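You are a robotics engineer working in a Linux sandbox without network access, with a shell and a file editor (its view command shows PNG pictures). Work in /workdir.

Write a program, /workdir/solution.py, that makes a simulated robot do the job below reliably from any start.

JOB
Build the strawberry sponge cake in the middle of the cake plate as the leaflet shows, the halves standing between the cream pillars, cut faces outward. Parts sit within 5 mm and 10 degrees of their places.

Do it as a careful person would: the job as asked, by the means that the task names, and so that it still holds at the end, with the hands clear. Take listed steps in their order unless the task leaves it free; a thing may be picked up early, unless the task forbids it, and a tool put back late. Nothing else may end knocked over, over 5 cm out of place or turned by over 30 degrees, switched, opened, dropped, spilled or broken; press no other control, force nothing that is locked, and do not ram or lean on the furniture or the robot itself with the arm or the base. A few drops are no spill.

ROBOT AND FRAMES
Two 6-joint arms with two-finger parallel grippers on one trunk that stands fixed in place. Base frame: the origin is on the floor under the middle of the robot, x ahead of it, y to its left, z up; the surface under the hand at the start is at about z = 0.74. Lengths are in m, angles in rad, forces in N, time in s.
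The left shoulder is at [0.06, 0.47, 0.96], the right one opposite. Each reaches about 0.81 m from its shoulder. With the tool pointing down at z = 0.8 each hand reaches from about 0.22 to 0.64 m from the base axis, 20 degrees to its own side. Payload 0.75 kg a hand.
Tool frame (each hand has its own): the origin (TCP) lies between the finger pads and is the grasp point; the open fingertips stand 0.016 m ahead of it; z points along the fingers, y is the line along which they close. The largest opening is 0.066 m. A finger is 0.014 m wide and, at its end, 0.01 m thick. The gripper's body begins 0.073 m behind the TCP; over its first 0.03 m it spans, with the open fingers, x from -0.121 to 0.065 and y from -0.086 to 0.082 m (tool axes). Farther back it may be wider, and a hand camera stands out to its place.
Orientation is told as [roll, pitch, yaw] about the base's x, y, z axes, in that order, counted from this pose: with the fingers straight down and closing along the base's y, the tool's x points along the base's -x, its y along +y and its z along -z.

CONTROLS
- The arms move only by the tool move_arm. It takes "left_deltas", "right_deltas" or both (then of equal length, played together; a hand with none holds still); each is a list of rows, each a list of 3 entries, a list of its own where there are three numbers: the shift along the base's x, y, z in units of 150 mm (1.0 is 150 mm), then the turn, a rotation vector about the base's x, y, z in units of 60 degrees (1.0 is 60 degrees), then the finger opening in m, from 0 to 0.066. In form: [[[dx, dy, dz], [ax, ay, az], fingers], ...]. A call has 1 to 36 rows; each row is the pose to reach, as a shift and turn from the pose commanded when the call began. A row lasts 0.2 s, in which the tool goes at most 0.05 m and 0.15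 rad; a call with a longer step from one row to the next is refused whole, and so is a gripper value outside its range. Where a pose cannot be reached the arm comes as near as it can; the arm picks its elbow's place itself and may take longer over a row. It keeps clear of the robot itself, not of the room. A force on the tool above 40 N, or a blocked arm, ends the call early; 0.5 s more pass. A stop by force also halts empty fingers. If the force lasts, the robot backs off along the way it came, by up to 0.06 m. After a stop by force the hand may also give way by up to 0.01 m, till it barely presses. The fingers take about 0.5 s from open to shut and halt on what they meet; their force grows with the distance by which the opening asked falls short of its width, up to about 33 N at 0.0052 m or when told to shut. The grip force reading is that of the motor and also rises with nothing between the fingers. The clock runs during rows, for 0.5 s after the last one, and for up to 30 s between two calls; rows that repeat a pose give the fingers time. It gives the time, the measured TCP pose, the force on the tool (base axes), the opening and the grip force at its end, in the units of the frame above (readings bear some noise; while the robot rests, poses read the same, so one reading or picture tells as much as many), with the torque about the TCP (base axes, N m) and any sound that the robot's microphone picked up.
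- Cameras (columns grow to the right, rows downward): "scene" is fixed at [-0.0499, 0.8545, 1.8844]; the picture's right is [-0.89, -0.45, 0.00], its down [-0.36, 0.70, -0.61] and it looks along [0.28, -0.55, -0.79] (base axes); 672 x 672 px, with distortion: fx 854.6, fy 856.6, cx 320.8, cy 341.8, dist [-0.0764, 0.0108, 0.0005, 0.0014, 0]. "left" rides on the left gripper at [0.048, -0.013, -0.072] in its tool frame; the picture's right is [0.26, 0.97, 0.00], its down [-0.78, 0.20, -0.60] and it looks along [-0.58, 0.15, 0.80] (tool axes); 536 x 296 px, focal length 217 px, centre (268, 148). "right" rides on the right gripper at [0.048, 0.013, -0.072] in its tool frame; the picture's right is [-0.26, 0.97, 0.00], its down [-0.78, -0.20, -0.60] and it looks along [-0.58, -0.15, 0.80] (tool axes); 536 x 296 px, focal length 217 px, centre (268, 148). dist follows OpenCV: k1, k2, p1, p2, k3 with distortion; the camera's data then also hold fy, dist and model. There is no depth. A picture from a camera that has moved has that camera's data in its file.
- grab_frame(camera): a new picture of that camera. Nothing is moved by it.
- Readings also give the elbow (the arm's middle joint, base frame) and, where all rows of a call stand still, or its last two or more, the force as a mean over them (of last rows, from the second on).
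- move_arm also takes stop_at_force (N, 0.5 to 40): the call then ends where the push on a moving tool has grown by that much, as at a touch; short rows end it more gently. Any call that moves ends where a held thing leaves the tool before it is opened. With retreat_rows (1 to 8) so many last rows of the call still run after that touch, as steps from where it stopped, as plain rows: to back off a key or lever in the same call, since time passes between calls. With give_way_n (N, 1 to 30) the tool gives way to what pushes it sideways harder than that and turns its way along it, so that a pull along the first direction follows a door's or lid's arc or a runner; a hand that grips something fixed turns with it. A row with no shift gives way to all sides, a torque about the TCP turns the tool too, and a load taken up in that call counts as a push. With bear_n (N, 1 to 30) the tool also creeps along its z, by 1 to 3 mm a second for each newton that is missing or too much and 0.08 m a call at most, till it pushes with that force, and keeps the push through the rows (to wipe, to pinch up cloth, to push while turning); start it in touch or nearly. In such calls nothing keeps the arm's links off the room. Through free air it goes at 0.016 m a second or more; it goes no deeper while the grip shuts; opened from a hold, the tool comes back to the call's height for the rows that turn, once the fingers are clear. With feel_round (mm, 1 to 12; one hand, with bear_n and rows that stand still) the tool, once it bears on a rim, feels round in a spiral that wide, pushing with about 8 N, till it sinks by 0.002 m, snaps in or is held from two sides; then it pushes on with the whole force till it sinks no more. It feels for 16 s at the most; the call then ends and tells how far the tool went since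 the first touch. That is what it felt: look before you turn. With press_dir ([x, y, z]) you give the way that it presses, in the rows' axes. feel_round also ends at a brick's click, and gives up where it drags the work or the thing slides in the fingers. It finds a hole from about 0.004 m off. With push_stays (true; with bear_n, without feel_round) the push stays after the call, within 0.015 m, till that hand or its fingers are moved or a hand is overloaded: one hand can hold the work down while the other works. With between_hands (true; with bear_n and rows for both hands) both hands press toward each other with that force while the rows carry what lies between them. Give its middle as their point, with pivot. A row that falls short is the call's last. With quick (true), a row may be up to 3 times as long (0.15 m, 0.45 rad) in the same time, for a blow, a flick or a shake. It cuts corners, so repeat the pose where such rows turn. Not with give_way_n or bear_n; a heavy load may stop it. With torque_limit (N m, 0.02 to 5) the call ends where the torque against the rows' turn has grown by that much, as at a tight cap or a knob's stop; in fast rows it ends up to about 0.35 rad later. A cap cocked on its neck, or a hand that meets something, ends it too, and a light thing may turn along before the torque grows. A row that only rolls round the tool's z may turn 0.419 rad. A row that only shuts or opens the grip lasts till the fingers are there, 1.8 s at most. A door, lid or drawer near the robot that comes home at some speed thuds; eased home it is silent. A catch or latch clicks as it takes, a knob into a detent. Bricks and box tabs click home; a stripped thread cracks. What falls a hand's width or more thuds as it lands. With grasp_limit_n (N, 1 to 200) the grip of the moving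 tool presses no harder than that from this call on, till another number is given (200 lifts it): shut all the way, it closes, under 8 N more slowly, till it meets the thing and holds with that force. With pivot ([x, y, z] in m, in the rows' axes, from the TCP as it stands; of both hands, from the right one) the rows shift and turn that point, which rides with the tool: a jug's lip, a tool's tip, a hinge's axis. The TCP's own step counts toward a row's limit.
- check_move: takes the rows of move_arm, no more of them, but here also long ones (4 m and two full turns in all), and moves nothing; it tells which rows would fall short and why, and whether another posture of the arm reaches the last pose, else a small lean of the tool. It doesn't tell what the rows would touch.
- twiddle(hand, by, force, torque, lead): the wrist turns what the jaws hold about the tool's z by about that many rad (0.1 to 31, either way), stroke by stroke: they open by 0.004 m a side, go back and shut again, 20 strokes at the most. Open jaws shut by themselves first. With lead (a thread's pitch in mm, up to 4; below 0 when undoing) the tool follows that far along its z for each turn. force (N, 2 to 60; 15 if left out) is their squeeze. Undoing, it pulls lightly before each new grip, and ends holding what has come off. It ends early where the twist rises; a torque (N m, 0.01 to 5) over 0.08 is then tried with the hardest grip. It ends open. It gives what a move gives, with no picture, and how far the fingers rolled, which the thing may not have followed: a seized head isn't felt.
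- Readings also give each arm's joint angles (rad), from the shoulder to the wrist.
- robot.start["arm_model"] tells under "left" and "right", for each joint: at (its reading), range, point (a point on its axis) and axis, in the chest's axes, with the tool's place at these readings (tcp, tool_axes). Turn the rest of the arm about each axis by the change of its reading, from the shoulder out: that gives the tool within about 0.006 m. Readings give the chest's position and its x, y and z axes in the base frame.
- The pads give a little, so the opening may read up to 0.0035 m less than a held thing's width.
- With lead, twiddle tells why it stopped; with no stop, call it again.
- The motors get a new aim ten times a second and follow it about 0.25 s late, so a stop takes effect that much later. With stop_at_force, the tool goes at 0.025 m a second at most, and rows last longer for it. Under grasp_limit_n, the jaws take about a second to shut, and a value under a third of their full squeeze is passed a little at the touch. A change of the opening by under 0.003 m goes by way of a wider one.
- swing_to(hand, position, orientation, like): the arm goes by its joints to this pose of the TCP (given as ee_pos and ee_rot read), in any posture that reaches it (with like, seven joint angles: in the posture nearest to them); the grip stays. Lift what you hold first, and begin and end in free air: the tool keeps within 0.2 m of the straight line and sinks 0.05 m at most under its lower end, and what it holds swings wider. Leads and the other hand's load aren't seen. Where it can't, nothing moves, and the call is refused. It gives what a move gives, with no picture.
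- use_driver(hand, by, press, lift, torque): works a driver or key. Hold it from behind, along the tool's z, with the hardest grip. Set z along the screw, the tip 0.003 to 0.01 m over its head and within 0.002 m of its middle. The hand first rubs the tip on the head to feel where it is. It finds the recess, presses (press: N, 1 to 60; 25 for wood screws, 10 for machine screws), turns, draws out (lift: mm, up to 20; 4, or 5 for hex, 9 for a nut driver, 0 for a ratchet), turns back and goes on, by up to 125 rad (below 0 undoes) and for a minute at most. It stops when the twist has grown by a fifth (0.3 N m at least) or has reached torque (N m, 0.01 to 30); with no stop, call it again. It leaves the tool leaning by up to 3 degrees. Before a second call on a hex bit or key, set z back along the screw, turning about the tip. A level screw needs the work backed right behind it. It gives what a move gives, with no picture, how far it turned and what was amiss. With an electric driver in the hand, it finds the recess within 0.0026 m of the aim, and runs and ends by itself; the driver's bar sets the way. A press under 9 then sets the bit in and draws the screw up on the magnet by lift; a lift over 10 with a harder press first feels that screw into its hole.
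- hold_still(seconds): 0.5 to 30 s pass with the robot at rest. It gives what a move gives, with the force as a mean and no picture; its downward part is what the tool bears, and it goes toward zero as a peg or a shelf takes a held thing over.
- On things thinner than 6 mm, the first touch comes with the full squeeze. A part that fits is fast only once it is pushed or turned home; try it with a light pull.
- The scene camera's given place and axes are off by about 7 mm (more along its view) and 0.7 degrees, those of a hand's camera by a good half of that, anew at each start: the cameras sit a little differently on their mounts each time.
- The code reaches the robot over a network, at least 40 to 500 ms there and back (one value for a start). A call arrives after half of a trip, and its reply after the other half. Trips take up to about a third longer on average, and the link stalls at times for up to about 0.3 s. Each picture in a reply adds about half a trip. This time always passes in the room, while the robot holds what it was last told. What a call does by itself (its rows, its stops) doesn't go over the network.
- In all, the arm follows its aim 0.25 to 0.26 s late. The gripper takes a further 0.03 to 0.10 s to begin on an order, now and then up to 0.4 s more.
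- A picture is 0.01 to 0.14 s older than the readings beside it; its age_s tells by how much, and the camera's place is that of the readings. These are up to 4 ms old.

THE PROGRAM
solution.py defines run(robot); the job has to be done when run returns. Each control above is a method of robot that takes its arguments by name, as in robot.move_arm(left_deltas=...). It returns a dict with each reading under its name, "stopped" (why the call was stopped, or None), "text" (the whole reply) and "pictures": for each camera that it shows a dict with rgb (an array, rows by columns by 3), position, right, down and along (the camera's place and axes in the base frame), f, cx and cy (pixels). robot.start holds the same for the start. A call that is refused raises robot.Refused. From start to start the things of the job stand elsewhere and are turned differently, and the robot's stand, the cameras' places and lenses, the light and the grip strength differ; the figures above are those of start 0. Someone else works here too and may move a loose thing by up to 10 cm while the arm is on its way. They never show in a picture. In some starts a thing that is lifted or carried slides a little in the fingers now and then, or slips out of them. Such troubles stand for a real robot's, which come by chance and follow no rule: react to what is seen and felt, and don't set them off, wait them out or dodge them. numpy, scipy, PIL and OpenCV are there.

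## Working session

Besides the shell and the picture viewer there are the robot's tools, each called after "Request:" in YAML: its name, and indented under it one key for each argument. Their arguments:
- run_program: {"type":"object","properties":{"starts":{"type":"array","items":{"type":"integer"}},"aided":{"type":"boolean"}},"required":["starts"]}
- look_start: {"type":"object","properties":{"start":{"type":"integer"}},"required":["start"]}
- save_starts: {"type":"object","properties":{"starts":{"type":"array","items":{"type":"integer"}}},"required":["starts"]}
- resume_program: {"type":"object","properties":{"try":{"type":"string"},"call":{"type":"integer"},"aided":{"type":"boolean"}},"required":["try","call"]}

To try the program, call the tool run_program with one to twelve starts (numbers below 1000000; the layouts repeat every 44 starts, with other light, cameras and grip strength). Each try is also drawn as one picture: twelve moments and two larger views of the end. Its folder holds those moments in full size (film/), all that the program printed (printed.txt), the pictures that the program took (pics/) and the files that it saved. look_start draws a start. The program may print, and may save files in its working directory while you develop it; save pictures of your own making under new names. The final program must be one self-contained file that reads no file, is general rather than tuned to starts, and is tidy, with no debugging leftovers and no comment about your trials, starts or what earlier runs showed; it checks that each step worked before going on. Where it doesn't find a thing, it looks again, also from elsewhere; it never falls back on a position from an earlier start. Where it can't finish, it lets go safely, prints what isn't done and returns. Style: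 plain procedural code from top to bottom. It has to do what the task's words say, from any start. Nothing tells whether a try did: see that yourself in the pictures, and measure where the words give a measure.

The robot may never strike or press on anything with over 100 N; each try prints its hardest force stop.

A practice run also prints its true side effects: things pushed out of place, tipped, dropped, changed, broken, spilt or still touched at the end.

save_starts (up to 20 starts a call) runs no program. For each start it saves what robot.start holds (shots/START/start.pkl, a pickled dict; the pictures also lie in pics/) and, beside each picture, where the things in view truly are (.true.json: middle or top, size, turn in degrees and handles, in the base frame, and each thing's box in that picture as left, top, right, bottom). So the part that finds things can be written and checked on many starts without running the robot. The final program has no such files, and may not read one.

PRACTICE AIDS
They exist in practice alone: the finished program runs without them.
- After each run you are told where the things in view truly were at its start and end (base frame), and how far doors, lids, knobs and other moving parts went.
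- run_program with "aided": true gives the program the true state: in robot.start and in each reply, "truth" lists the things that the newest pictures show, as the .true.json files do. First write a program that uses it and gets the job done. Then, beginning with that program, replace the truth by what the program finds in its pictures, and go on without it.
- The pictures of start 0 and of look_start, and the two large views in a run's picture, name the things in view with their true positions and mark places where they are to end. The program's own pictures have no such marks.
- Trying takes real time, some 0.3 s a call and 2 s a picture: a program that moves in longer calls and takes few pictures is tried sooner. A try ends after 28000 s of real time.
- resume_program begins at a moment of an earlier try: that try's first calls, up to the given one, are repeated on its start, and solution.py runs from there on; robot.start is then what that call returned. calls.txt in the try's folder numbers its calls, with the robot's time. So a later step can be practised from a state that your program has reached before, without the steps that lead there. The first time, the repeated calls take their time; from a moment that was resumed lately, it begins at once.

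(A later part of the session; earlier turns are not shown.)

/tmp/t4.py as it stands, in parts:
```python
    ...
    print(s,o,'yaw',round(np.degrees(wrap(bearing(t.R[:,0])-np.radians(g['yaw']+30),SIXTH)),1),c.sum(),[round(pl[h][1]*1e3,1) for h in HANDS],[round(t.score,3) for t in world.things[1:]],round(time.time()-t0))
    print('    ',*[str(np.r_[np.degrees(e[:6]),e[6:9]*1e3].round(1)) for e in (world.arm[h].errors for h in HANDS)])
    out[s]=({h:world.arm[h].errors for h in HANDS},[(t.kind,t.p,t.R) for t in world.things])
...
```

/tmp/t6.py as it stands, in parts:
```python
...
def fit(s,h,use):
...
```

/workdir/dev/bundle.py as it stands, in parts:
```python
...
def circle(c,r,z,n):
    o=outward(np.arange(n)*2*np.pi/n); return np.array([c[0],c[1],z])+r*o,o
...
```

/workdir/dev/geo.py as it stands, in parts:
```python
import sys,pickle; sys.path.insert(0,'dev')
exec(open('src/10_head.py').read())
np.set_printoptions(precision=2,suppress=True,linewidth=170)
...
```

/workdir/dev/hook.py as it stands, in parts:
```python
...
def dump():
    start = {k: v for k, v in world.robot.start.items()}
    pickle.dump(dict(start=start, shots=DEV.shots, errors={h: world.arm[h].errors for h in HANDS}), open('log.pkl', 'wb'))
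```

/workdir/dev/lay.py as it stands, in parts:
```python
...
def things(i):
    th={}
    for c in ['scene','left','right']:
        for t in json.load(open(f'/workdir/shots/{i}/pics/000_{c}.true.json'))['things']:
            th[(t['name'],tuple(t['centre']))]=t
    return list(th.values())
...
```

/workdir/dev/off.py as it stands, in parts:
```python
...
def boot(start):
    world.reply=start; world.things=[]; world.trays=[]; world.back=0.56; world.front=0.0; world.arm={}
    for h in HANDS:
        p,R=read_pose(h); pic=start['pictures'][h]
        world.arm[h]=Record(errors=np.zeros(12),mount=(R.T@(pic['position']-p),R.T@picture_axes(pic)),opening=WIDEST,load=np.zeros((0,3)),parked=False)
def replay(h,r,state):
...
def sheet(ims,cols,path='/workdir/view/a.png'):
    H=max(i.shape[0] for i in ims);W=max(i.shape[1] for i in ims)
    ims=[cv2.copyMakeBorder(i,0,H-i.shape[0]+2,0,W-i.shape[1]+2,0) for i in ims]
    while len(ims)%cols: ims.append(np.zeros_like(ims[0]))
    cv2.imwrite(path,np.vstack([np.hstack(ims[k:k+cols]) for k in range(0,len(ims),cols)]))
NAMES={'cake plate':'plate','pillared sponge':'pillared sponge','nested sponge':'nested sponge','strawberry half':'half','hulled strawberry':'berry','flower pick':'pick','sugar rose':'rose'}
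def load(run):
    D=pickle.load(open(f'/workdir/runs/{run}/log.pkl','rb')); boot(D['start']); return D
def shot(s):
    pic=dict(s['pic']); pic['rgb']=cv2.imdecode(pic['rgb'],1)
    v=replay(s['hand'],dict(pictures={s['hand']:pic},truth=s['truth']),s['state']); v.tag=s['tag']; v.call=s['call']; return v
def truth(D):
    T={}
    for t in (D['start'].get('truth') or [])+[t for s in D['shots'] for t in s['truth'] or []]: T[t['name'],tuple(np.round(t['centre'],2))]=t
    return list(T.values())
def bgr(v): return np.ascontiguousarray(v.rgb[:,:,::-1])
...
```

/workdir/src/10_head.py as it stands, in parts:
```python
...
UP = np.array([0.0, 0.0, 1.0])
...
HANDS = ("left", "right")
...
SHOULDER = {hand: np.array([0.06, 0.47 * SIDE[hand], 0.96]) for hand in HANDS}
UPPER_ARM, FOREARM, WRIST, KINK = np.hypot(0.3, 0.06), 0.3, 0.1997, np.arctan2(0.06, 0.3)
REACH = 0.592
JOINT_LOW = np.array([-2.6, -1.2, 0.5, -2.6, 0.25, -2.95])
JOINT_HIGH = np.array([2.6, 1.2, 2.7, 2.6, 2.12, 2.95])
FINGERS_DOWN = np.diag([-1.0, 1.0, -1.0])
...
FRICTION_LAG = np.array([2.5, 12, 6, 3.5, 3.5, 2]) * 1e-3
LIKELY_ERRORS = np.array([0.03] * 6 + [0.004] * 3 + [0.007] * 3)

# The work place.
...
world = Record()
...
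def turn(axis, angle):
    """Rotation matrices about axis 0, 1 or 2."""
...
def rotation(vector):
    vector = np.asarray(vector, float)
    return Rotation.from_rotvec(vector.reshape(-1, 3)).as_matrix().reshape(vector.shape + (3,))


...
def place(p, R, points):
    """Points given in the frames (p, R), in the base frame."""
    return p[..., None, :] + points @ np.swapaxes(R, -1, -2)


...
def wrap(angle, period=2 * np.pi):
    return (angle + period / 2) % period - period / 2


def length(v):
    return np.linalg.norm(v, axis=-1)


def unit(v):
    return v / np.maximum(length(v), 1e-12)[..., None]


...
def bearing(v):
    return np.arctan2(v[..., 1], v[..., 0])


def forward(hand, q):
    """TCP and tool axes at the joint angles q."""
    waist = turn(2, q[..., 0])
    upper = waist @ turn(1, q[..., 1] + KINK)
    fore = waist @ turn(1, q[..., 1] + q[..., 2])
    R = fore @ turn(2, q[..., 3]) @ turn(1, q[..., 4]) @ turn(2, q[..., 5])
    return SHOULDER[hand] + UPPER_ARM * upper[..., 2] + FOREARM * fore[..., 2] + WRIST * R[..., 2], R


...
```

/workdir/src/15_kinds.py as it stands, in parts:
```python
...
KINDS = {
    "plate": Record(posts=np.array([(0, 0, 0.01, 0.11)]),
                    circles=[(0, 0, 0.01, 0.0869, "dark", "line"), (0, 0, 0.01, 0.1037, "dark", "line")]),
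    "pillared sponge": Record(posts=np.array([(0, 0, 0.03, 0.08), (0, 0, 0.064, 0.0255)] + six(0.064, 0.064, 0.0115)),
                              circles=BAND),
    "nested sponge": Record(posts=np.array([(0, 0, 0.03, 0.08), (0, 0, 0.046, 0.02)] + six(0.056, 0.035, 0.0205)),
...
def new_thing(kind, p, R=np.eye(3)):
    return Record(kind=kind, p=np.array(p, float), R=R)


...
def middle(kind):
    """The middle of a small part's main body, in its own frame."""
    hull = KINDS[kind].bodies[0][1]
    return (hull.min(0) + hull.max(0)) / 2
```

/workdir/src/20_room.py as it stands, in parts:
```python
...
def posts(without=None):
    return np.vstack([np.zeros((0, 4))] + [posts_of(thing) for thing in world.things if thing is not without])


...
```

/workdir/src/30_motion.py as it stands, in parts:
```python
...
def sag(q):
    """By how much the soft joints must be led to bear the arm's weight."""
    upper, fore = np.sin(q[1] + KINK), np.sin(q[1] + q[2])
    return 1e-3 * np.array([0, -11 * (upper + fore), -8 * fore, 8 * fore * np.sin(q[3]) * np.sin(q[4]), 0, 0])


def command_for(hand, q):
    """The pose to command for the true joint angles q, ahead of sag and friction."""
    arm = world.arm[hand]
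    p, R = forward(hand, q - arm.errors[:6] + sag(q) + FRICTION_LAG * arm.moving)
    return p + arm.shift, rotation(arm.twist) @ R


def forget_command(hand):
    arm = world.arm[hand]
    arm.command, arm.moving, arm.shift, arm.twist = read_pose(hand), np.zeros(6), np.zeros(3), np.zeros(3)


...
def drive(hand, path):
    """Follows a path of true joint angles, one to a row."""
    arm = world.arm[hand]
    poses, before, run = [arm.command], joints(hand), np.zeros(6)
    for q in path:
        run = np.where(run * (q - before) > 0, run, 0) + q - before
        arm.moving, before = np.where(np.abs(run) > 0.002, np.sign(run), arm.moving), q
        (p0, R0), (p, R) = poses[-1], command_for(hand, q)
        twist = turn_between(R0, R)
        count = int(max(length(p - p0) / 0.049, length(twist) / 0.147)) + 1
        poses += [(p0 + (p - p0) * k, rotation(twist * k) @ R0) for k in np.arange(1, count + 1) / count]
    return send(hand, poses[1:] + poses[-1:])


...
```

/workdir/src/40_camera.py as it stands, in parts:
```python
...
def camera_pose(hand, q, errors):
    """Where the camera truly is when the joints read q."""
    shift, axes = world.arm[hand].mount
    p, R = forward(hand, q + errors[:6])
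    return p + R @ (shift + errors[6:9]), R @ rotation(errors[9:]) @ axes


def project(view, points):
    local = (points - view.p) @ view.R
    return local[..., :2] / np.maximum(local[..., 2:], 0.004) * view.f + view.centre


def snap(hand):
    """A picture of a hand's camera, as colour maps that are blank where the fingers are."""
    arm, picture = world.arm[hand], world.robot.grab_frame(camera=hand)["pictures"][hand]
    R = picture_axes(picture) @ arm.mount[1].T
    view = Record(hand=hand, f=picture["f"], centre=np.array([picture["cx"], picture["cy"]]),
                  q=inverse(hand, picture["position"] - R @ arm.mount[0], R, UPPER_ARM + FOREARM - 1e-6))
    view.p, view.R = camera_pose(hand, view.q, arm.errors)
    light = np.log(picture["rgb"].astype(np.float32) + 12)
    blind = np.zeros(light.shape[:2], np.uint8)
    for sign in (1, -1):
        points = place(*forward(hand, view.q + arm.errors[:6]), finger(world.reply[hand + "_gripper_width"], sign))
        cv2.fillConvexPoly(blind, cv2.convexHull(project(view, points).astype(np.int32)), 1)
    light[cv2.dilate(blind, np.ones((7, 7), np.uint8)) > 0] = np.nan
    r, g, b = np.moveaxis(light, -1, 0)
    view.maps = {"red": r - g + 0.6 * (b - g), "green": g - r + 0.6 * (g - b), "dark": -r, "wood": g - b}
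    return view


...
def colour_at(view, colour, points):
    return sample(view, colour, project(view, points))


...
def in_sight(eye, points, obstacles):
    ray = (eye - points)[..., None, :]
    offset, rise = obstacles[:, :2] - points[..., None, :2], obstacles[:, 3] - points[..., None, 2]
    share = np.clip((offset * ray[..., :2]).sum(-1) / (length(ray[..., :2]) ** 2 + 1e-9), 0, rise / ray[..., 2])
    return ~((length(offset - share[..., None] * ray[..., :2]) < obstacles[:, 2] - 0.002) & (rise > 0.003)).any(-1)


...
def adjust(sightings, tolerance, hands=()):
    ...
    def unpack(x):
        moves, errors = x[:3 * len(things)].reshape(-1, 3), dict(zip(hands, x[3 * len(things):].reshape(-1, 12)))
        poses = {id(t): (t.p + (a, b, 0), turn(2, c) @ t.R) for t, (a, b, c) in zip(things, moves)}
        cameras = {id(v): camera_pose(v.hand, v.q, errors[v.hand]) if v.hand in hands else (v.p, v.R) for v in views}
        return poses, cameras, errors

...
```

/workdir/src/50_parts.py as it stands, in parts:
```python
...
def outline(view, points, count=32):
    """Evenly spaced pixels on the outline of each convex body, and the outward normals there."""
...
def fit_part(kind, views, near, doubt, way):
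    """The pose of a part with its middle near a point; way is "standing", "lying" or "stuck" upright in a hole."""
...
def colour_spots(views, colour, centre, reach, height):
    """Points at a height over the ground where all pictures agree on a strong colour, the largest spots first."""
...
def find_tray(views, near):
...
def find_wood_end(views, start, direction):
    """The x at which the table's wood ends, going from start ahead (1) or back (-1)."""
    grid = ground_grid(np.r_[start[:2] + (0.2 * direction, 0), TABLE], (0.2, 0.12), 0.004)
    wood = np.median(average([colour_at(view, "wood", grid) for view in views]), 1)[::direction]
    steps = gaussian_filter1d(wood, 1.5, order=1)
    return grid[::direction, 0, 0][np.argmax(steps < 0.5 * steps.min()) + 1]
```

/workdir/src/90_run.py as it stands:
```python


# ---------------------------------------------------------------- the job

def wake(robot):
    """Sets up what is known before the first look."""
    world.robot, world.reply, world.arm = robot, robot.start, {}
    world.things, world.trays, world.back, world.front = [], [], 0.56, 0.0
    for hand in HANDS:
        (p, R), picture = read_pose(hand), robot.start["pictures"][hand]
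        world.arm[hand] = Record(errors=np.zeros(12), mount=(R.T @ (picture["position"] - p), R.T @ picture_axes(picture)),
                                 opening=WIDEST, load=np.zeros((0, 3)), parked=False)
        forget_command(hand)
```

```bash
cd /workdir && cat > /tmp/t7.py <<'E'
exec(open('/tmp/t6.py').read().split("if __name__")[0])
B=['j','m','r']
M=[B,B+['b'],B+['b','bt'],B+['b','ecc'],B+['b','g'],B+['b','L'],B+['b','bt','g'],B+['b','bt','L'],B+['b','bt','ecc'],B+['b','bt','L','g','ecc']]
tot=0;E=[];E2=[];E1=[]
for s in O:
    for h in HANDS:
        F=[fit(s,h,u) for u in M]; tot=tot+np.array([f[0] for f in F]); E.append(F[-1][1]); E2.append(F[2][1]); E1.append(F[0][1])
print(tot/24)
np.set_printoptions(precision=1)
E=np.array(E)*1e3;E2=np.array(E2)*1e3
for n in dict.fromkeys(names):
    m=np.array(names)==n; print(n,'mean',E[:,m].mean(0),'sd',E[:,m].std(0))
for k,e in enumerate(E2[:12]): print(list(O)[k//2],HANDS[k%2][0],e[:9],e[12:17])
print((E2[:,6:9]-E[:,6:9]).std(0),(np.array(E1)[:,6:9]*1e3-E[:,6:9]).std(0))
E
python3 /tmp/t7.py
```

```text
[95.12 75.12 62.86 69.65 71.07 72.82 59.98 61.31 59.03 56.85]
j mean [ 0.5  1.4 -0.2 -2.4  9.1 -2.8] sd [16.1  8.   5.4 51.1 21.4 38.3]
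m mean [ 0.   0.7 -0.3] sd [3.1 2.  3.5]
r mean [-0.4 -0.5 -0.2] sd [4.2 4.  0.3]
b mean [ 0.8  0.6 -0.5] sd [3.9 2.5 1.1]
bt mean [-1.4  0.3] sd [3.4 5.9]
L mean [-0.1  0.1 -0.1] sd [0.7 1.2 0.9]
g mean [-0.7 -2.7 -2.7  1.3] sd [4.4 3.7 3.4 3.1]
ecc mean [0.1 1.7 0.7 2.1 1.7 0.2] sd [2.  3.7 2.7 2.9 2.2 0.5]
t mean [0. 0. 0.] sd [0. 0. 0.]
0 l [ 18.9   3.7   5.2 -62.   -1.3  -5.3  -1.9   2.6   0.4] [ 1.3  2.8  0.3 -3.5 -4.2]
0 r [ 18.7   9.1   0.8 -62.8 -52.3  -4.4   5.6   0.1  -2.7] [-8.7  3.3 -1.  -0.5 -8.6]
3 l [-34.4   5.9  -2.1 112.9   2.5 -21.7  -1.3   0.9  -0.2] [ 0.1 -5.4 -2.1  5.2 -7.5]
3 r [ -5.7  -3.3  -1.2  20.8 -17.2 -69.6  -0.8  -1.   -6.9] [-3.3 -1.6 -0.8  0.4  1.9]
7 l [-19.2   1.2  -2.   65.   31.8 -29.9   4.6   2.9   1.2] [ 5.9 -3.3 -0.9  6.3  0.4]
7 r [ 15.8   7.6  -5.  -53.7  21.9 -24.5  -3.9   2.3   3.1] [ 2.4  3.3  0.5 -5.7 -4.5]
8 l [ 1.7 -1.9 -1.  -2.  37.5 10.7  1.   1.9 -5.6] [ 6.1  0.1 -0.7 -1.5  3.4]
8 r [ -2.6   1.   -5.6   8.5  14.  -28.3  -1.2  -3.3   3.4] [ 0.9 -0.5 -1.7  1.1 -0.1]
12 l [  3.   12.6  -5.7 -16.  -15.2  74.6   0.6   3.   -4. ] [-3.7  2.1 -0.8 -5.2 -7.5]
12 r [  1.1  -8.8 -12.8  -7.9   1.3  32.9  -5.8   1.7   8.7] [-3.   1.4 -1.6 -1.6 13.2]
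14 l [-14.3   2.2  -0.2  37.5  -0.1  88.5   2.7   1.1  -3.4] [ 0.4  1.2 -0.9 -0.8 -1.8]
14 r [ 3.8 -9.1 -5.3 -7.6 15.   1.1 -1.7 -2.7 -2.2] [ 2.  -0.2 -0.3 -1.8 10. ]
[0.2 0.1 1.3] [0.4 0.3 1.3]
```

```bash
cd /workdir && python3 - <<'E'
s=open('src/10_head.py').read()
a=s.index('def forward(hand, q):')
s=s[:a]+'''def forward(hand, q, errors=None):
    """TCP and tool axes when the joints read q."""
    errors = world.arm[hand].errors if errors is None else errors
    q = q + errors[JOINTS]
    waist = rotation(errors[STAND_TURN]) @ turn(2, q[..., 0])
    upper = waist @ turn(1, q[..., 1] + KINK)
    fore = waist @ turn(1, q[..., 1] + q[..., 2])
    R = fore @ turn(2, q[..., 3]) @ turn(1, q[..., 4]) @ turn(2, q[..., 5])
    return SHOULDER[hand] + errors[STAND_SHIFT] + UPPER_ARM * upper[..., 2] + FOREARM * fore[..., 2] + WRIST * R[..., 2], R


def inverse(hand, p, R, errors=None, stretch=REACH + 0.004):
    """The joints' readings for a tool pose, elbow up; beyond reach the arm points there, stretched."""
    errors = world.arm[hand].errors if errors is None else errors
    stand = rotation(errors[STAND_TURN])
    wrist = (p - WRIST * R[..., 2] - SHOULDER[hand] - errors[STAND_SHIFT]) @ stand
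    span = np.clip(length(wrist), 0.1, stretch)
    bend = np.arccos((span ** 2 - UPPER_ARM ** 2 - FOREARM ** 2) / (2 * UPPER_ARM * FOREARM))
    waist, elbow = bearing(wrist), bend + KINK
    shoulder = (np.arctan2(length(wrist[..., :2]), wrist[..., 2]) - KINK
                - np.arctan2(FOREARM * np.sin(bend), UPPER_ARM + FOREARM * np.cos(bend)))
    M = np.swapaxes(stand @ turn(2, waist) @ turn(1, shoulder + elbow), -1, -2) @ R
    return np.stack([waist, shoulder, elbow, np.arctan2(M[..., 1, 2], M[..., 0, 2]), np.arccos(np.clip(M[..., 2, 2], -1, 1)),
                     np.arctan2(M[..., 2, 1], -M[..., 2, 0])], -1) - errors[JOINTS]


def extension(hand, p, R):
    """How far the wrist is from the shoulder."""
    return length(p - WRIST * R[..., 2] - SHOULDER[hand] - world.arm[hand].errors[STAND_SHIFT])


def reachable(hand, p, R):
    q = inverse(hand, p, R)
    return (extension(hand, p, R) < REACH) & (q > JOINT_LOW).all(-1) & (q < JOINT_HIGH).all(-1)


def read_pose(hand):
    R = Rotation.from_euler("xyz", world.reply[hand + "_ee_rot"]).as_matrix() @ FINGERS_DOWN
    return np.array(world.reply[hand + "_ee_pos"]), R


def readings(hand, p, R):
    """The joints' readings behind a pose that the robot reports."""
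    return inverse(hand, p, R, NO_ERRORS, UPPER_ARM + FOREARM - 1e-6)


def joints(hand):
    return readings(hand, *read_pose(hand))


def tool(hand):
    """Where the tool truly is."""
    return forward(hand, joints(hand))
'''
s=s.replace('''LIKELY_ERRORS = np.array([0.03] * 6 + [0.004] * 3 + [0.007] * 3)
''','''
# The errors of an arm, which are found from pictures: of its joints, its camera's mount and its stand.
JOINTS, MOUNT_SHIFT, MOUNT_TURN, STAND_SHIFT, STAND_TURN = slice(0, 6), slice(6, 9), slice(9, 12), slice(12, 15), slice(15, 18)
LIKELY_ERRORS = np.array([20, 10, 10, 50, 25, 40, 4, 3, 4, 5, 5, 5, 4, 4, 2, 6, 6, 0.1]) * 1e-3
NO_ERRORS = np.zeros(18)
''')
open('src/10_head.py','w').write(s)
s=open('src/30_motion.py').read()
s=s.replace('''"""The pose to command for the true joint angles q, ahead of sag and friction."""''','''"""The pose to command for the joints to read q, ahead of sag and friction."""''')
s=s.replace("forward(hand, q - arm.errors[:6] + sag(q) + FRICTION_LAG * arm.moving)","forward(hand, q + sag(q) + FRICTION_LAG * arm.moving, NO_ERRORS)")
s=s.replace("Follows a path of true joint angles","Follows a path of joint angles")
open('src/30_motion.py','w').write(s)
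s=open('src/40_camera.py').read()
s=s.replace('''    p, R = forward(hand, q + errors[:6])
    return p + R @ (shift + errors[6:9]), R @ rotation(errors[9:]) @ axes''','''    p, R = forward(hand, q, errors)
    return p + R @ (shift + errors[MOUNT_SHIFT]), R @ rotation(errors[MOUNT_TURN]) @ axes''')
s=s.replace('''q=inverse(hand, picture["position"] - R @ arm.mount[0], R, UPPER_ARM + FOREARM - 1e-6))''','''q=readings(hand, picture["position"] - R @ arm.mount[0], R))''')
s=s.replace("forward(hand, view.q + arm.errors[:6])","forward(hand, view.q)").replace(".reshape(-1, 12)",".reshape(-1, len(NO_ERRORS))")
open('src/40_camera.py','w').write(s)
s=open('src/90_run.py').read()
s=s.replace("errors=np.zeros(12)","errors=NO_ERRORS").replace('''        forget_command(hand)
''','''        forget_command(hand)
        world.arm[hand].command = command_for(hand, joints(hand))
''')
open('src/90_run.py','w').write(s)
E
sed -i 's/errors=np.zeros(12)/errors=NO_ERRORS/' dev/off.py
sed -i "s/print('    ',\*\[str(np.r_\[np.degrees(e\[:6\]),e\[6:9\]\*1e3\]/0 and print('    ',*[str(np.r_[np.degrees(e[:6]),e[6:9]*1e3]/" /tmp/t4.py; python3 /tmp/t4.py | sed 's/np.float..//g'
cat > /tmp/t8.py <<'E'
exec(open('/workdir/dev/off.py').read())
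C=pickle.load(open('dev/cal12.pkl','rb')); ims=[]
for s in list(C)[:9]:
    D=load(f'012_start{s}')
    for h in HANDS:
        world.arm[h].errors=C[s][0][h]
        V=[shot(x) for x in D['shots'] if x['hand']==h]; v=V[0]
        m=np.percentile([bgr(v) for v in V],75,axis=0).astype(np.uint8)
        row=[]
        for sg in (1,-1):
            tip=project(v,place(*forward(h,v.q),np.array([[a,sg*(0.033+b),z] for a in(-1,1) for a,b,z in((a*.0045,0,.0185),(a*.0045,.002,.0185),(a*.01,.0015,0),(a*.01,.01,0))])))
            c=np.array({('left',1):(345,115),('left',-1):(200,85),('right',1):(335,85),('right',-1):(190,115)}[h,sg])-(22,12)
            im=cv2.resize(m[c[1]:c[1]+50,c[0]:c[0]+44],None,fx=5,fy=5,interpolation=cv2.INTER_CUBIC)
            for u in tip: cv2.circle(im,tuple(((u-c+0.5)*5).astype(int)),2,(0,255,0),-1)
            ims.append(im)
sheet(ims,8)
E
python3 /tmp/t8.py
```

```text
0  pla [ 3.21 -1.35] pil [ 1.32 -0.01] nes [ 4.85 -0.06] yaw 0.4 2022 [(1.2), (1.0)] [(0.095), (0.09)] 5
3  pla [1.08 5.96] pil [-1.54  6.78] nes [3.54 6.66] yaw 0.4 1882 [(0.8), (0.8)] [(0.09), (0.081)] 5
7  pla [-4.34  0.62] pil [-6.84  1.29] nes [-3.66  1.45] yaw 0.1 1973 [(1.5), (1.6)] [(0.085), (0.088)] 4
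8  pla [-1.87  1.18] pil [-3.82  1.48] nes [-1.13  0.95] yaw -0.3 1882 [(1.1), (1.6)] [(0.101), (0.089)] 4
12  pla [ 3.34 -1.52] pil [ 2.87 -0.58] nes [ 3.53 -0.97] yaw 0.1 1893 [(1.5), (2.1)] [(0.112), (0.087)] 5
14  pla [ 0.37 -0.17] pil [-0.51  0.47] nes [-0.2 -0. ] yaw -0.1 1788 [(1.5), (2.3)] [(0.09), (0.092)] 4
15  pla [-4.36 -1.77] pil [-3.06 -2.38] nes [-4.85 -2.32] yaw -0.5 1791 [(2.2), (1.3)] [(0.111), (0.097)] 5
17  pla [-2.05 -4.4 ] pil [-2.23 -5.32] nes [-3.24 -5.62] yaw -0.2 1959 [(1.1), (1.4)] [(0.095), (0.115)] 4
18  pla [-0.41  4.06] pil [-3.23  3.14] nes [3.39 4.74] yaw 0.5 1997 [(1.6), (0.7)] [(0.081), (0.091)] 5
25  pla [1.34 0.53] pil [2.26 0.45] nes [0.88 0.13] yaw -0.1 1838 [(2.9), (1.3)] [(0.109), (0.101)] 5
28  pla [-2.13 -1.02] pil [-1.34 -1.34] nes [-3.04 -1.81] yaw -0.1 1804 [(1.4), (2.4)] [(0.103), (0.106)] 5
29  pla [-3.3  -5.18] pil [-1.37 -6.16] nes [-4.6  -5.22] yaw -0.7 1869 [(0.8), (0.9)] [(0.087), (0.098)] 4
```

View /workdir/view/a.png

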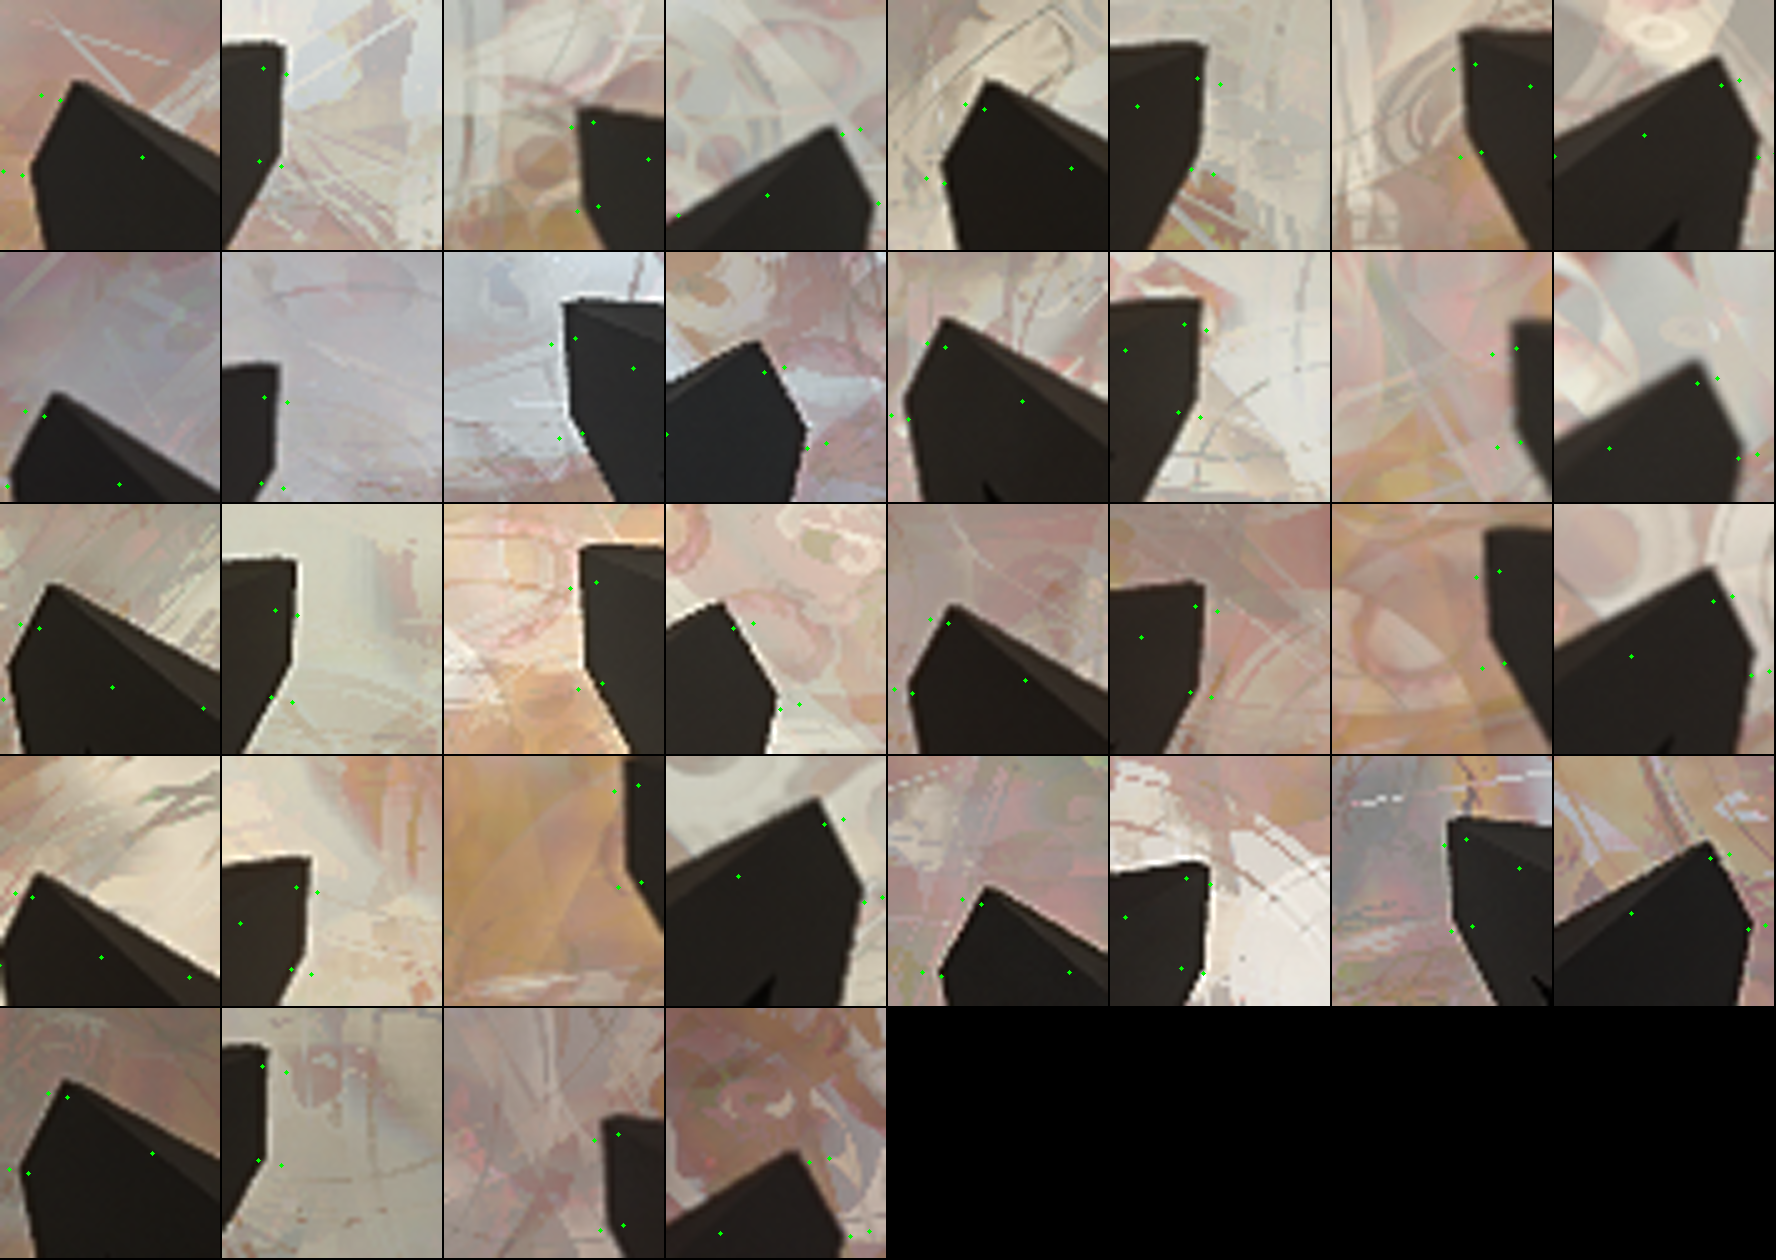

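```bash
cd /workdir && sed -i 's/np.ones((7, 7), np.uint8)/np.ones((13, 13), np.uint8)/' src/40_camera.py && cat >> dev/off.py <<'E'
def setup(s,run='012',cal='dev/cal12.pkl'):
    C=pickle.load(open('/workdir/'+cal,'rb')); D=load(f'{run}_start{s}')
    for h in HANDS: world.arm[h].errors=C[s][0][h]
    world.things=[new_thing(*t) for t in C[s][1]]; T=truth(D)
    a=np.array([[x for x in T if NAMES.get(x['name'])==t.kind][0]['centre'][:2] for t in world.things]); b=np.array([t.p[:2] for t in world.things])
    za,zb=a@[1,1j],b@[1,1j]; r=((zb-zb.mean())*np.conj(za-za.mean())).sum(); r/=abs(r)
    for t in T:
        z=(complex(*t['centre'][:2])-za.mean())*r+zb.mean(); t['c']=np.array([z.real,z.imag,t['centre'][2]]); t['a']=np.radians(t['yaw'])+np.angle(r); t['kind']=NAMES.get(t['name'],t['name'])
    return D,T,[shot(x) for x in D['shots']]
def crop(v,t,size=0.03,out=200,bodies=True,text=''):
    c=t.p+t.R@(middle(t.kind) if t.kind not in('rose','pick') else np.array([0,0,.035 if t.kind=='rose' else .05])); u=project(v,c); w=size*v.f/((c-v.p)@v.R[:,2]); k=out/2/w
    im=cv2.warpAffine(bgr(v),np.array([[k,0,out/2-k*u[0]],[0,k,out/2-k*u[1]]]),(out,out),flags=cv2.INTER_CUBIC); im=(255*(im/255.)**0.75).astype(np.uint8)
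    for col,hull in KINDS[t.kind].bodies if bodies else []:
        for x in outline(v,place(t.p,t.R,hull)[None])[0][0]: cv2.circle(im,tuple(np.round((x-u)*k+out/2).astype(int)),1,(255,255,0),-1)
    return cv2.putText(im,text,(2,12),0,0.4,(0,255,255))
E
cat > /tmp/t9.py <<'E'
exec(open('/workdir/dev/off.py').read())
for s in (0,3,7,8,12,14,15,17,18,25,28,29):
    D,T,A=setup(s); V=[v for v in A if v.tag in('over','round','pillared sponge','nested sponge')]; t0=time.time()
    P,S,N=world.things; o=''
    for sp in (S,N):
        tr=find_tray([v for v in V if length(v.p-sp.p)<0.5],sp.p-(0.075,0,0)); world.trays.append(tr); o+=f' tray {((tr.p-sp.p)@tr.R*1e3)[:2].round()} {np.degrees(bearing(tr.R[:,0])):.1f} {tr.score:.2f}'
    mid=(S.p+N.p)/2
    world.back=find_wood_end(V,np.r_[P.p[0]+0.115,mid[1],0],1); world.front=find_wood_end(V,np.r_[P.p[0]-0.1,mid[1],0],-1)
    o+=f' back {(world.back-mid[0])*1e3:.0f} front {(world.front-mid[0])*1e3:.0f}'; t1=time.time()
    spots=colour_spots(V,'red',np.array([.5,0,0]),(.3,.7),0.013); t2=time.time()
    print(s,o,len(spots),round(t1-t0,1),round(t2-t1,1)); o=''
    for p in spots:
        W=sorted([v for v in V if np.isfinite(colour_at(v,'red',p[None])[0]) and in_sight(v.p,p,posts())],key=lambda v:length(v.p-p))[:4]
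        F=[fit_part(k,W,p,0.004,w) for k,w in (('half','standing'),('berry','standing'),('rose','lying'))]; b=max(F,key=lambda t:t.score)
        g=min(T,key=lambda t:length(t['c'][:2]-p[:2])); d=length(g['c'][:2]-p[:2])
        o+=f" {b.kind[0]}{g['kind'][0] if d<.02 else '?'}"+'/'.join(str(round(t.score*100)) for t in F)
        if g['kind']=='half' and d<.02: o+=f"({length((F[0].p+F[0].R@middle('half')-g['c'])[:2])*1e3:.0f},{np.degrees(wrap(bearing(F[0].R[:,0])-g['a'])):.0f})"
    print('   ',o,round(time.time()-t2,1))
E
python3 /tmp/t9.py
```

```text
0  tray [-75.   0.] 0.5 0.04 tray [-75.  -0.] 1.3 0.05 back 118 front -273 19 0.6 1.1
     h?32/28/31 bb55/71/15 bb57/76/15 bb55/76/15 bb53/76/14 bb63/77/14 bb51/64/14 hh84/73/17(2,-10) hh68/43/13(1,4) hh56/41/14(1,-1) hh64/42/13(1,1) hh60/46/14(1,-3) hh69/52/14(1,2) h?27/26/22 h?26/23/22 h?27/24/24 h?29/28/27 h?30/29/25 b?25/26/21 15.1
3  tray [-76.  -0.] 0.5 0.05 tray [-75.  -0.] 0.4 0.05 back 107 front -284 15 0.7 0.9
     bb66/83/16 bb56/69/12 bb56/75/19 bb59/74/16 bb48/56/12 hh73/62/17(1,-9) bb50/51/13 hh74/55/13(0,-0) h?33/23/22 hh73/46/12(1,-2) h?33/23/16 hh75/47/11(0,-0) hh62/44/10(1,2) h?32/22/28 h?37/25/16 11.2
7  tray [-73.  -0.] -1.5 0.05 tray [-75.   0.] 0.2 0.06 back 120 front -275 14 0.8 0.7
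     bb40/58/18 bb65/83/18 rr26/27/30 bb57/73/17 bb59/82/18 bb65/84/17 bb61/81/15 hh68/64/13(1,4) hh67/49/12(1,-7) bb52/56/16 hh64/36/14(2,1) hh64/43/11(2,-2) hh65/50/12(0,2) hh68/49/15(1,-1) 10.4
8  tray [-75.  -0.] 0.4 0.06 tray [-75.   0.] 0.9 0.05 back 118 front -273 14 0.5 0.7
     bb51/71/14 bb64/78/15 bb58/73/15 bb61/71/16 bb68/77/16 bb58/72/15 hh63/57/15(2,-9) hh78/59/13(1,-2) r?27/26/35 hh65/48/10(1,1) hh62/46/14(1,1) hh74/45/12(1,-2) hh68/39/11(1,0) h?32/25/29 9.7
12  tray [-74.  -1.] 0.1 0.05 tray [-75.  -0.] 0.1 0.06 back 117 front -282 13 0.6 0.7
     bb60/83/16 bb58/81/15 bb62/83/14 bb53/74/14 bb66/88/18 bb59/87/18 hh83/71/22(1,-1) hh74/58/15(1,-3) hh74/53/12(0,-1) hh54/39/12(0,-2) hh67/40/14(0,2) r?27/21/37 hh74/56/13(0,-4) 10.2
14  tray [-75.  -0.] 0.1 0.07 tray [-74.   1.] -0.9 0.05 back 110 front -281 16 0.4 0.8
     r?39/36/44 bb58/73/16 bb55/71/15 bb60/81/16 bb61/80/14 hh69/67/18(0,-0) bb60/75/17 bb57/77/15 hh71/60/14(0,2) hh68/58/14(1,-7) hh61/42/11(1,6) hh61/41/12(1,3) b?36/36/35 hh72/49/12(0,-4) r?17/20/22 h?39/36/28 11.4
15  tray [-75.  -0.] -0.9 0.06 tray [-74.  -0.] -1.4 0.04 back 120 front -271 14 0.4 0.7
     bb60/70/17 bb57/74/14 bb59/75/20 bb64/81/15 bb61/73/14 bb65/83/15 hh80/58/16(0,2) r?28/19/40 hh82/57/12(1,-2) hh77/45/12(1,-4) hh78/51/11(1,-1) hh74/49/16(1,-2) hh58/47/15(1,15) r?19/16/25 10.3
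17  tray [-74.  -0.] -4.0 0.05 tray [-74.  -0.] -1.1 0.05 back 120 front -275 14 0.5 0.7
     bb60/75/17 bb57/74/18 bb68/77/18 bb70/87/19 bb59/75/17 bb63/84/18 h?35/27/30 hh74/56/18(1,7) hh67/48/14(0,-2) hh71/59/12(1,3) r?28/22/42 hh76/53/14(0,1) hh75/53/13(1,1) hh77/57/14(1,-2) 9.8
18  tray [-75.  -0.] -2.6 0.05 tray [-75.  -0.] 0.8 0.04 back 122 front -273 13 0.6 0.7
     bb68/79/16 bb61/80/16 bb60/82/16 bb45/64/14 bb64/83/16 bb61/73/15 hh73/49/12(1,-2) hh78/51/14(1,-1) hh69/46/12(1,-4) hh65/47/13(0,2) r?34/24/41 r?27/22/40 hh55/34/13(1,-2) 10.0
25  tray [-75.  -0.] -0.2 0.06 tray [-74.   0.] -0.0 0.05 back 111 front -284 14 0.5 0.9
     bb56/76/16 bb64/82/17 bb61/79/17 bb67/84/15 bb64/83/15 bb62/85/15 hr33/23/33 hh80/57/13(0,1) hh76/49/14(0,5) hh76/49/14(1,3) hh77/63/18(1,12) hh72/50/16(1,6) hr33/25/22 hh72/54/13(1,3) 13.1
28  tray [-74.  -0.] -0.2 0.05 tray [-73.   0.] -0.9 0.05 back 117 front -278 15 0.4 0.7
     bb56/65/18 bb57/75/17 bb62/79/15 bb55/74/18 bb58/77/19 bb60/80/13 hh84/74/20(2,3) hh83/73/17(1,-3) h?36/21/35 hh68/38/13(1,-5) h?39/27/22 hh75/51/15(0,4) hh77/62/21(0,8) hh77/53/14(1,-3) h?39/28/16 11.7
29  tray [-75.   0.] -0.2 0.05 tray [-74.  -0.] -0.8 0.06 back 111 front -284 14 0.7 0.8
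     bb59/77/18 bb64/78/19 bb69/85/20 bb60/72/15 bb58/59/13 bb63/84/17 r?42/35/42 hh76/70/18(0,-3) hh70/46/12(1,2) hh66/46/10(1,-1) hh55/40/10(1,1) b?29/30/23 hh69/48/12(1,-4) hh56/40/13(2,-9) 12.5
```

```bash
cd /workdir && cat >> dev/off.py <<'E'
def trays(V):
    world.trays=[find_tray([v for v in V if length(v.p-sp.p)<0.5],sp.p-(0.075,0,0)) for sp in world.things[1:3]]; world.back=world.things[1].p[0]+0.115; world.front=world.back-0.395
E
cat > /tmp/t10.py <<'E'
exec(open('/workdir/dev/off.py').read())
ims=[];DATA=[]
for s in (0,3,7,8,12,14,15,17,18,25,28,29):
    D,T,A=setup(s); trays([v for v in A if v.tag=='over']); o=''
    for kind in ('half','berry','pick','rose'):
        W=[v for v in A if v.tag==kind]
        for i in range(0,len(W),2):
            w=W[i:i+2]; p,R=forward(w[0].hand,w[0].q)
            def off(t): return sum(length(np.cross(unit(t['c']+(kind=='pick')*0.03*UP-v.p),forward(v.hand,v.q)[1]@unit(np.array([-.22,0,1]))))*0.1+length(t['c']-v.p) for v in w)
            g=min([t for t in T if t['kind']==kind],key=off)
            t=fit_part(kind,w,g['c']+(kind=='pick')*0.034*UP,0.004,dict(pick='stuck',rose='lying').get(kind,'standing'))
            c=t.p+t.R@middle(kind); e=(c-g['c'])*1e3
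            o+=f' {kind[0]}{round(t.score*100)}({e[0]:.1f},{e[1]:.1f}'+(f",{np.degrees(wrap(bearing(t.R[:,0])-g['a'])):.0f})" if kind=='half' else f',{e[2]:.1f})')
            DATA.append((s,kind,w,t))
            if (s in(0,8,15) and i<4) or kind=='rose': ims+=[crop(v,t,0.03 if kind in('half','berry') else 0.05,text=f'{s} {t.score:.2f}') for v in w]
    print(s,o)
sheet(ims,8)
for d in DATA:
    for v in d[2]: v.maps={k:v.maps[k].astype(np.float32) for k in('red','green')}
pickle.dump(DATA,open('/tmp/parts.pkl','wb'))
E
python3 /tmp/t10.py
```

```text
0  h63(-0.3,1.2,-1) h50(0.0,-0.1,-1) h37(-0.4,0.7,1) b23(1.3,-0.8,0.0) p30(-0.3,-0.2,35.1)
3  h64(0.1,0.2,-5) h53(-0.2,0.4,-1) h59(-0.4,0.4,1) b80(-0.1,0.2,0.0) p36(-0.7,0.3,34.1)
7  h71(0.2,1.5,-2) h55(1.4,1.1,-4) h51(1.5,0.6,2) b48(-1.0,1.2,0.0) p39(-0.1,1.3,33.7)
8  h43(-1.0,0.3,-3) h67(-1.5,0.2,0) h55(-1.9,-0.5,0) b67(-0.1,-0.2,0.0) p39(-2.0,0.4,34.2) r37(6.4,-9.9,11.9)
12  h52(0.8,1.5,1) h67(0.6,1.0,-2) h58(0.9,0.6,-2) b75(-0.7,-0.1,0.0) p34(1.1,0.6,35.2)
14  h49(0.5,0.3,2) h62(-0.2,-0.7,-2) h59(1.0,0.9,-1) b70(-0.6,-0.1,0.0) p44(-0.9,-0.4,34.0)
15  h52(0.1,0.1,-5) h64(0.1,-0.4,-2) h64(0.2,0.0,3) b73(-0.4,-0.8,0.0) p40(-0.4,0.9,33.9)
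17  h53(-1.3,1.3,6) h42(-0.1,0.6,-3) h43(-1.2,1.4,-5) b77(-0.2,-0.7,0.0) p39(-1.3,0.2,34.7) r37(-1.2,-12.1,17.7)
18  h56(0.3,1.2,-3) h46(0.5,1.8,-4) h51(-0.1,1.0,1) b55(-0.0,0.7,0.0) p38(-1.1,0.9,33.5) r35(6.9,-9.4,17.4)
25  h57(0.4,-0.5,5) h55(-0.4,0.6,2) h52(-0.7,0.7,1) b77(-0.3,0.4,0.0) p41(-0.8,-0.1,34.8) r28(-6.6,-0.5,-11.7)
28  h62(1.5,0.5,-2) h60(0.6,-0.0,3) h64(0.6,-0.6,-1) b76(0.4,-0.6,0.0) p44(-0.1,-0.3,33.3)
29  h54(-0.8,1.0,-2) h49(-0.5,0.5,-1) h39(-0.1,0.9,0) b75(1.0,0.9,0.0) p31(-0.3,0.2,34.4) r34(12.4,4.0,6.6)
```

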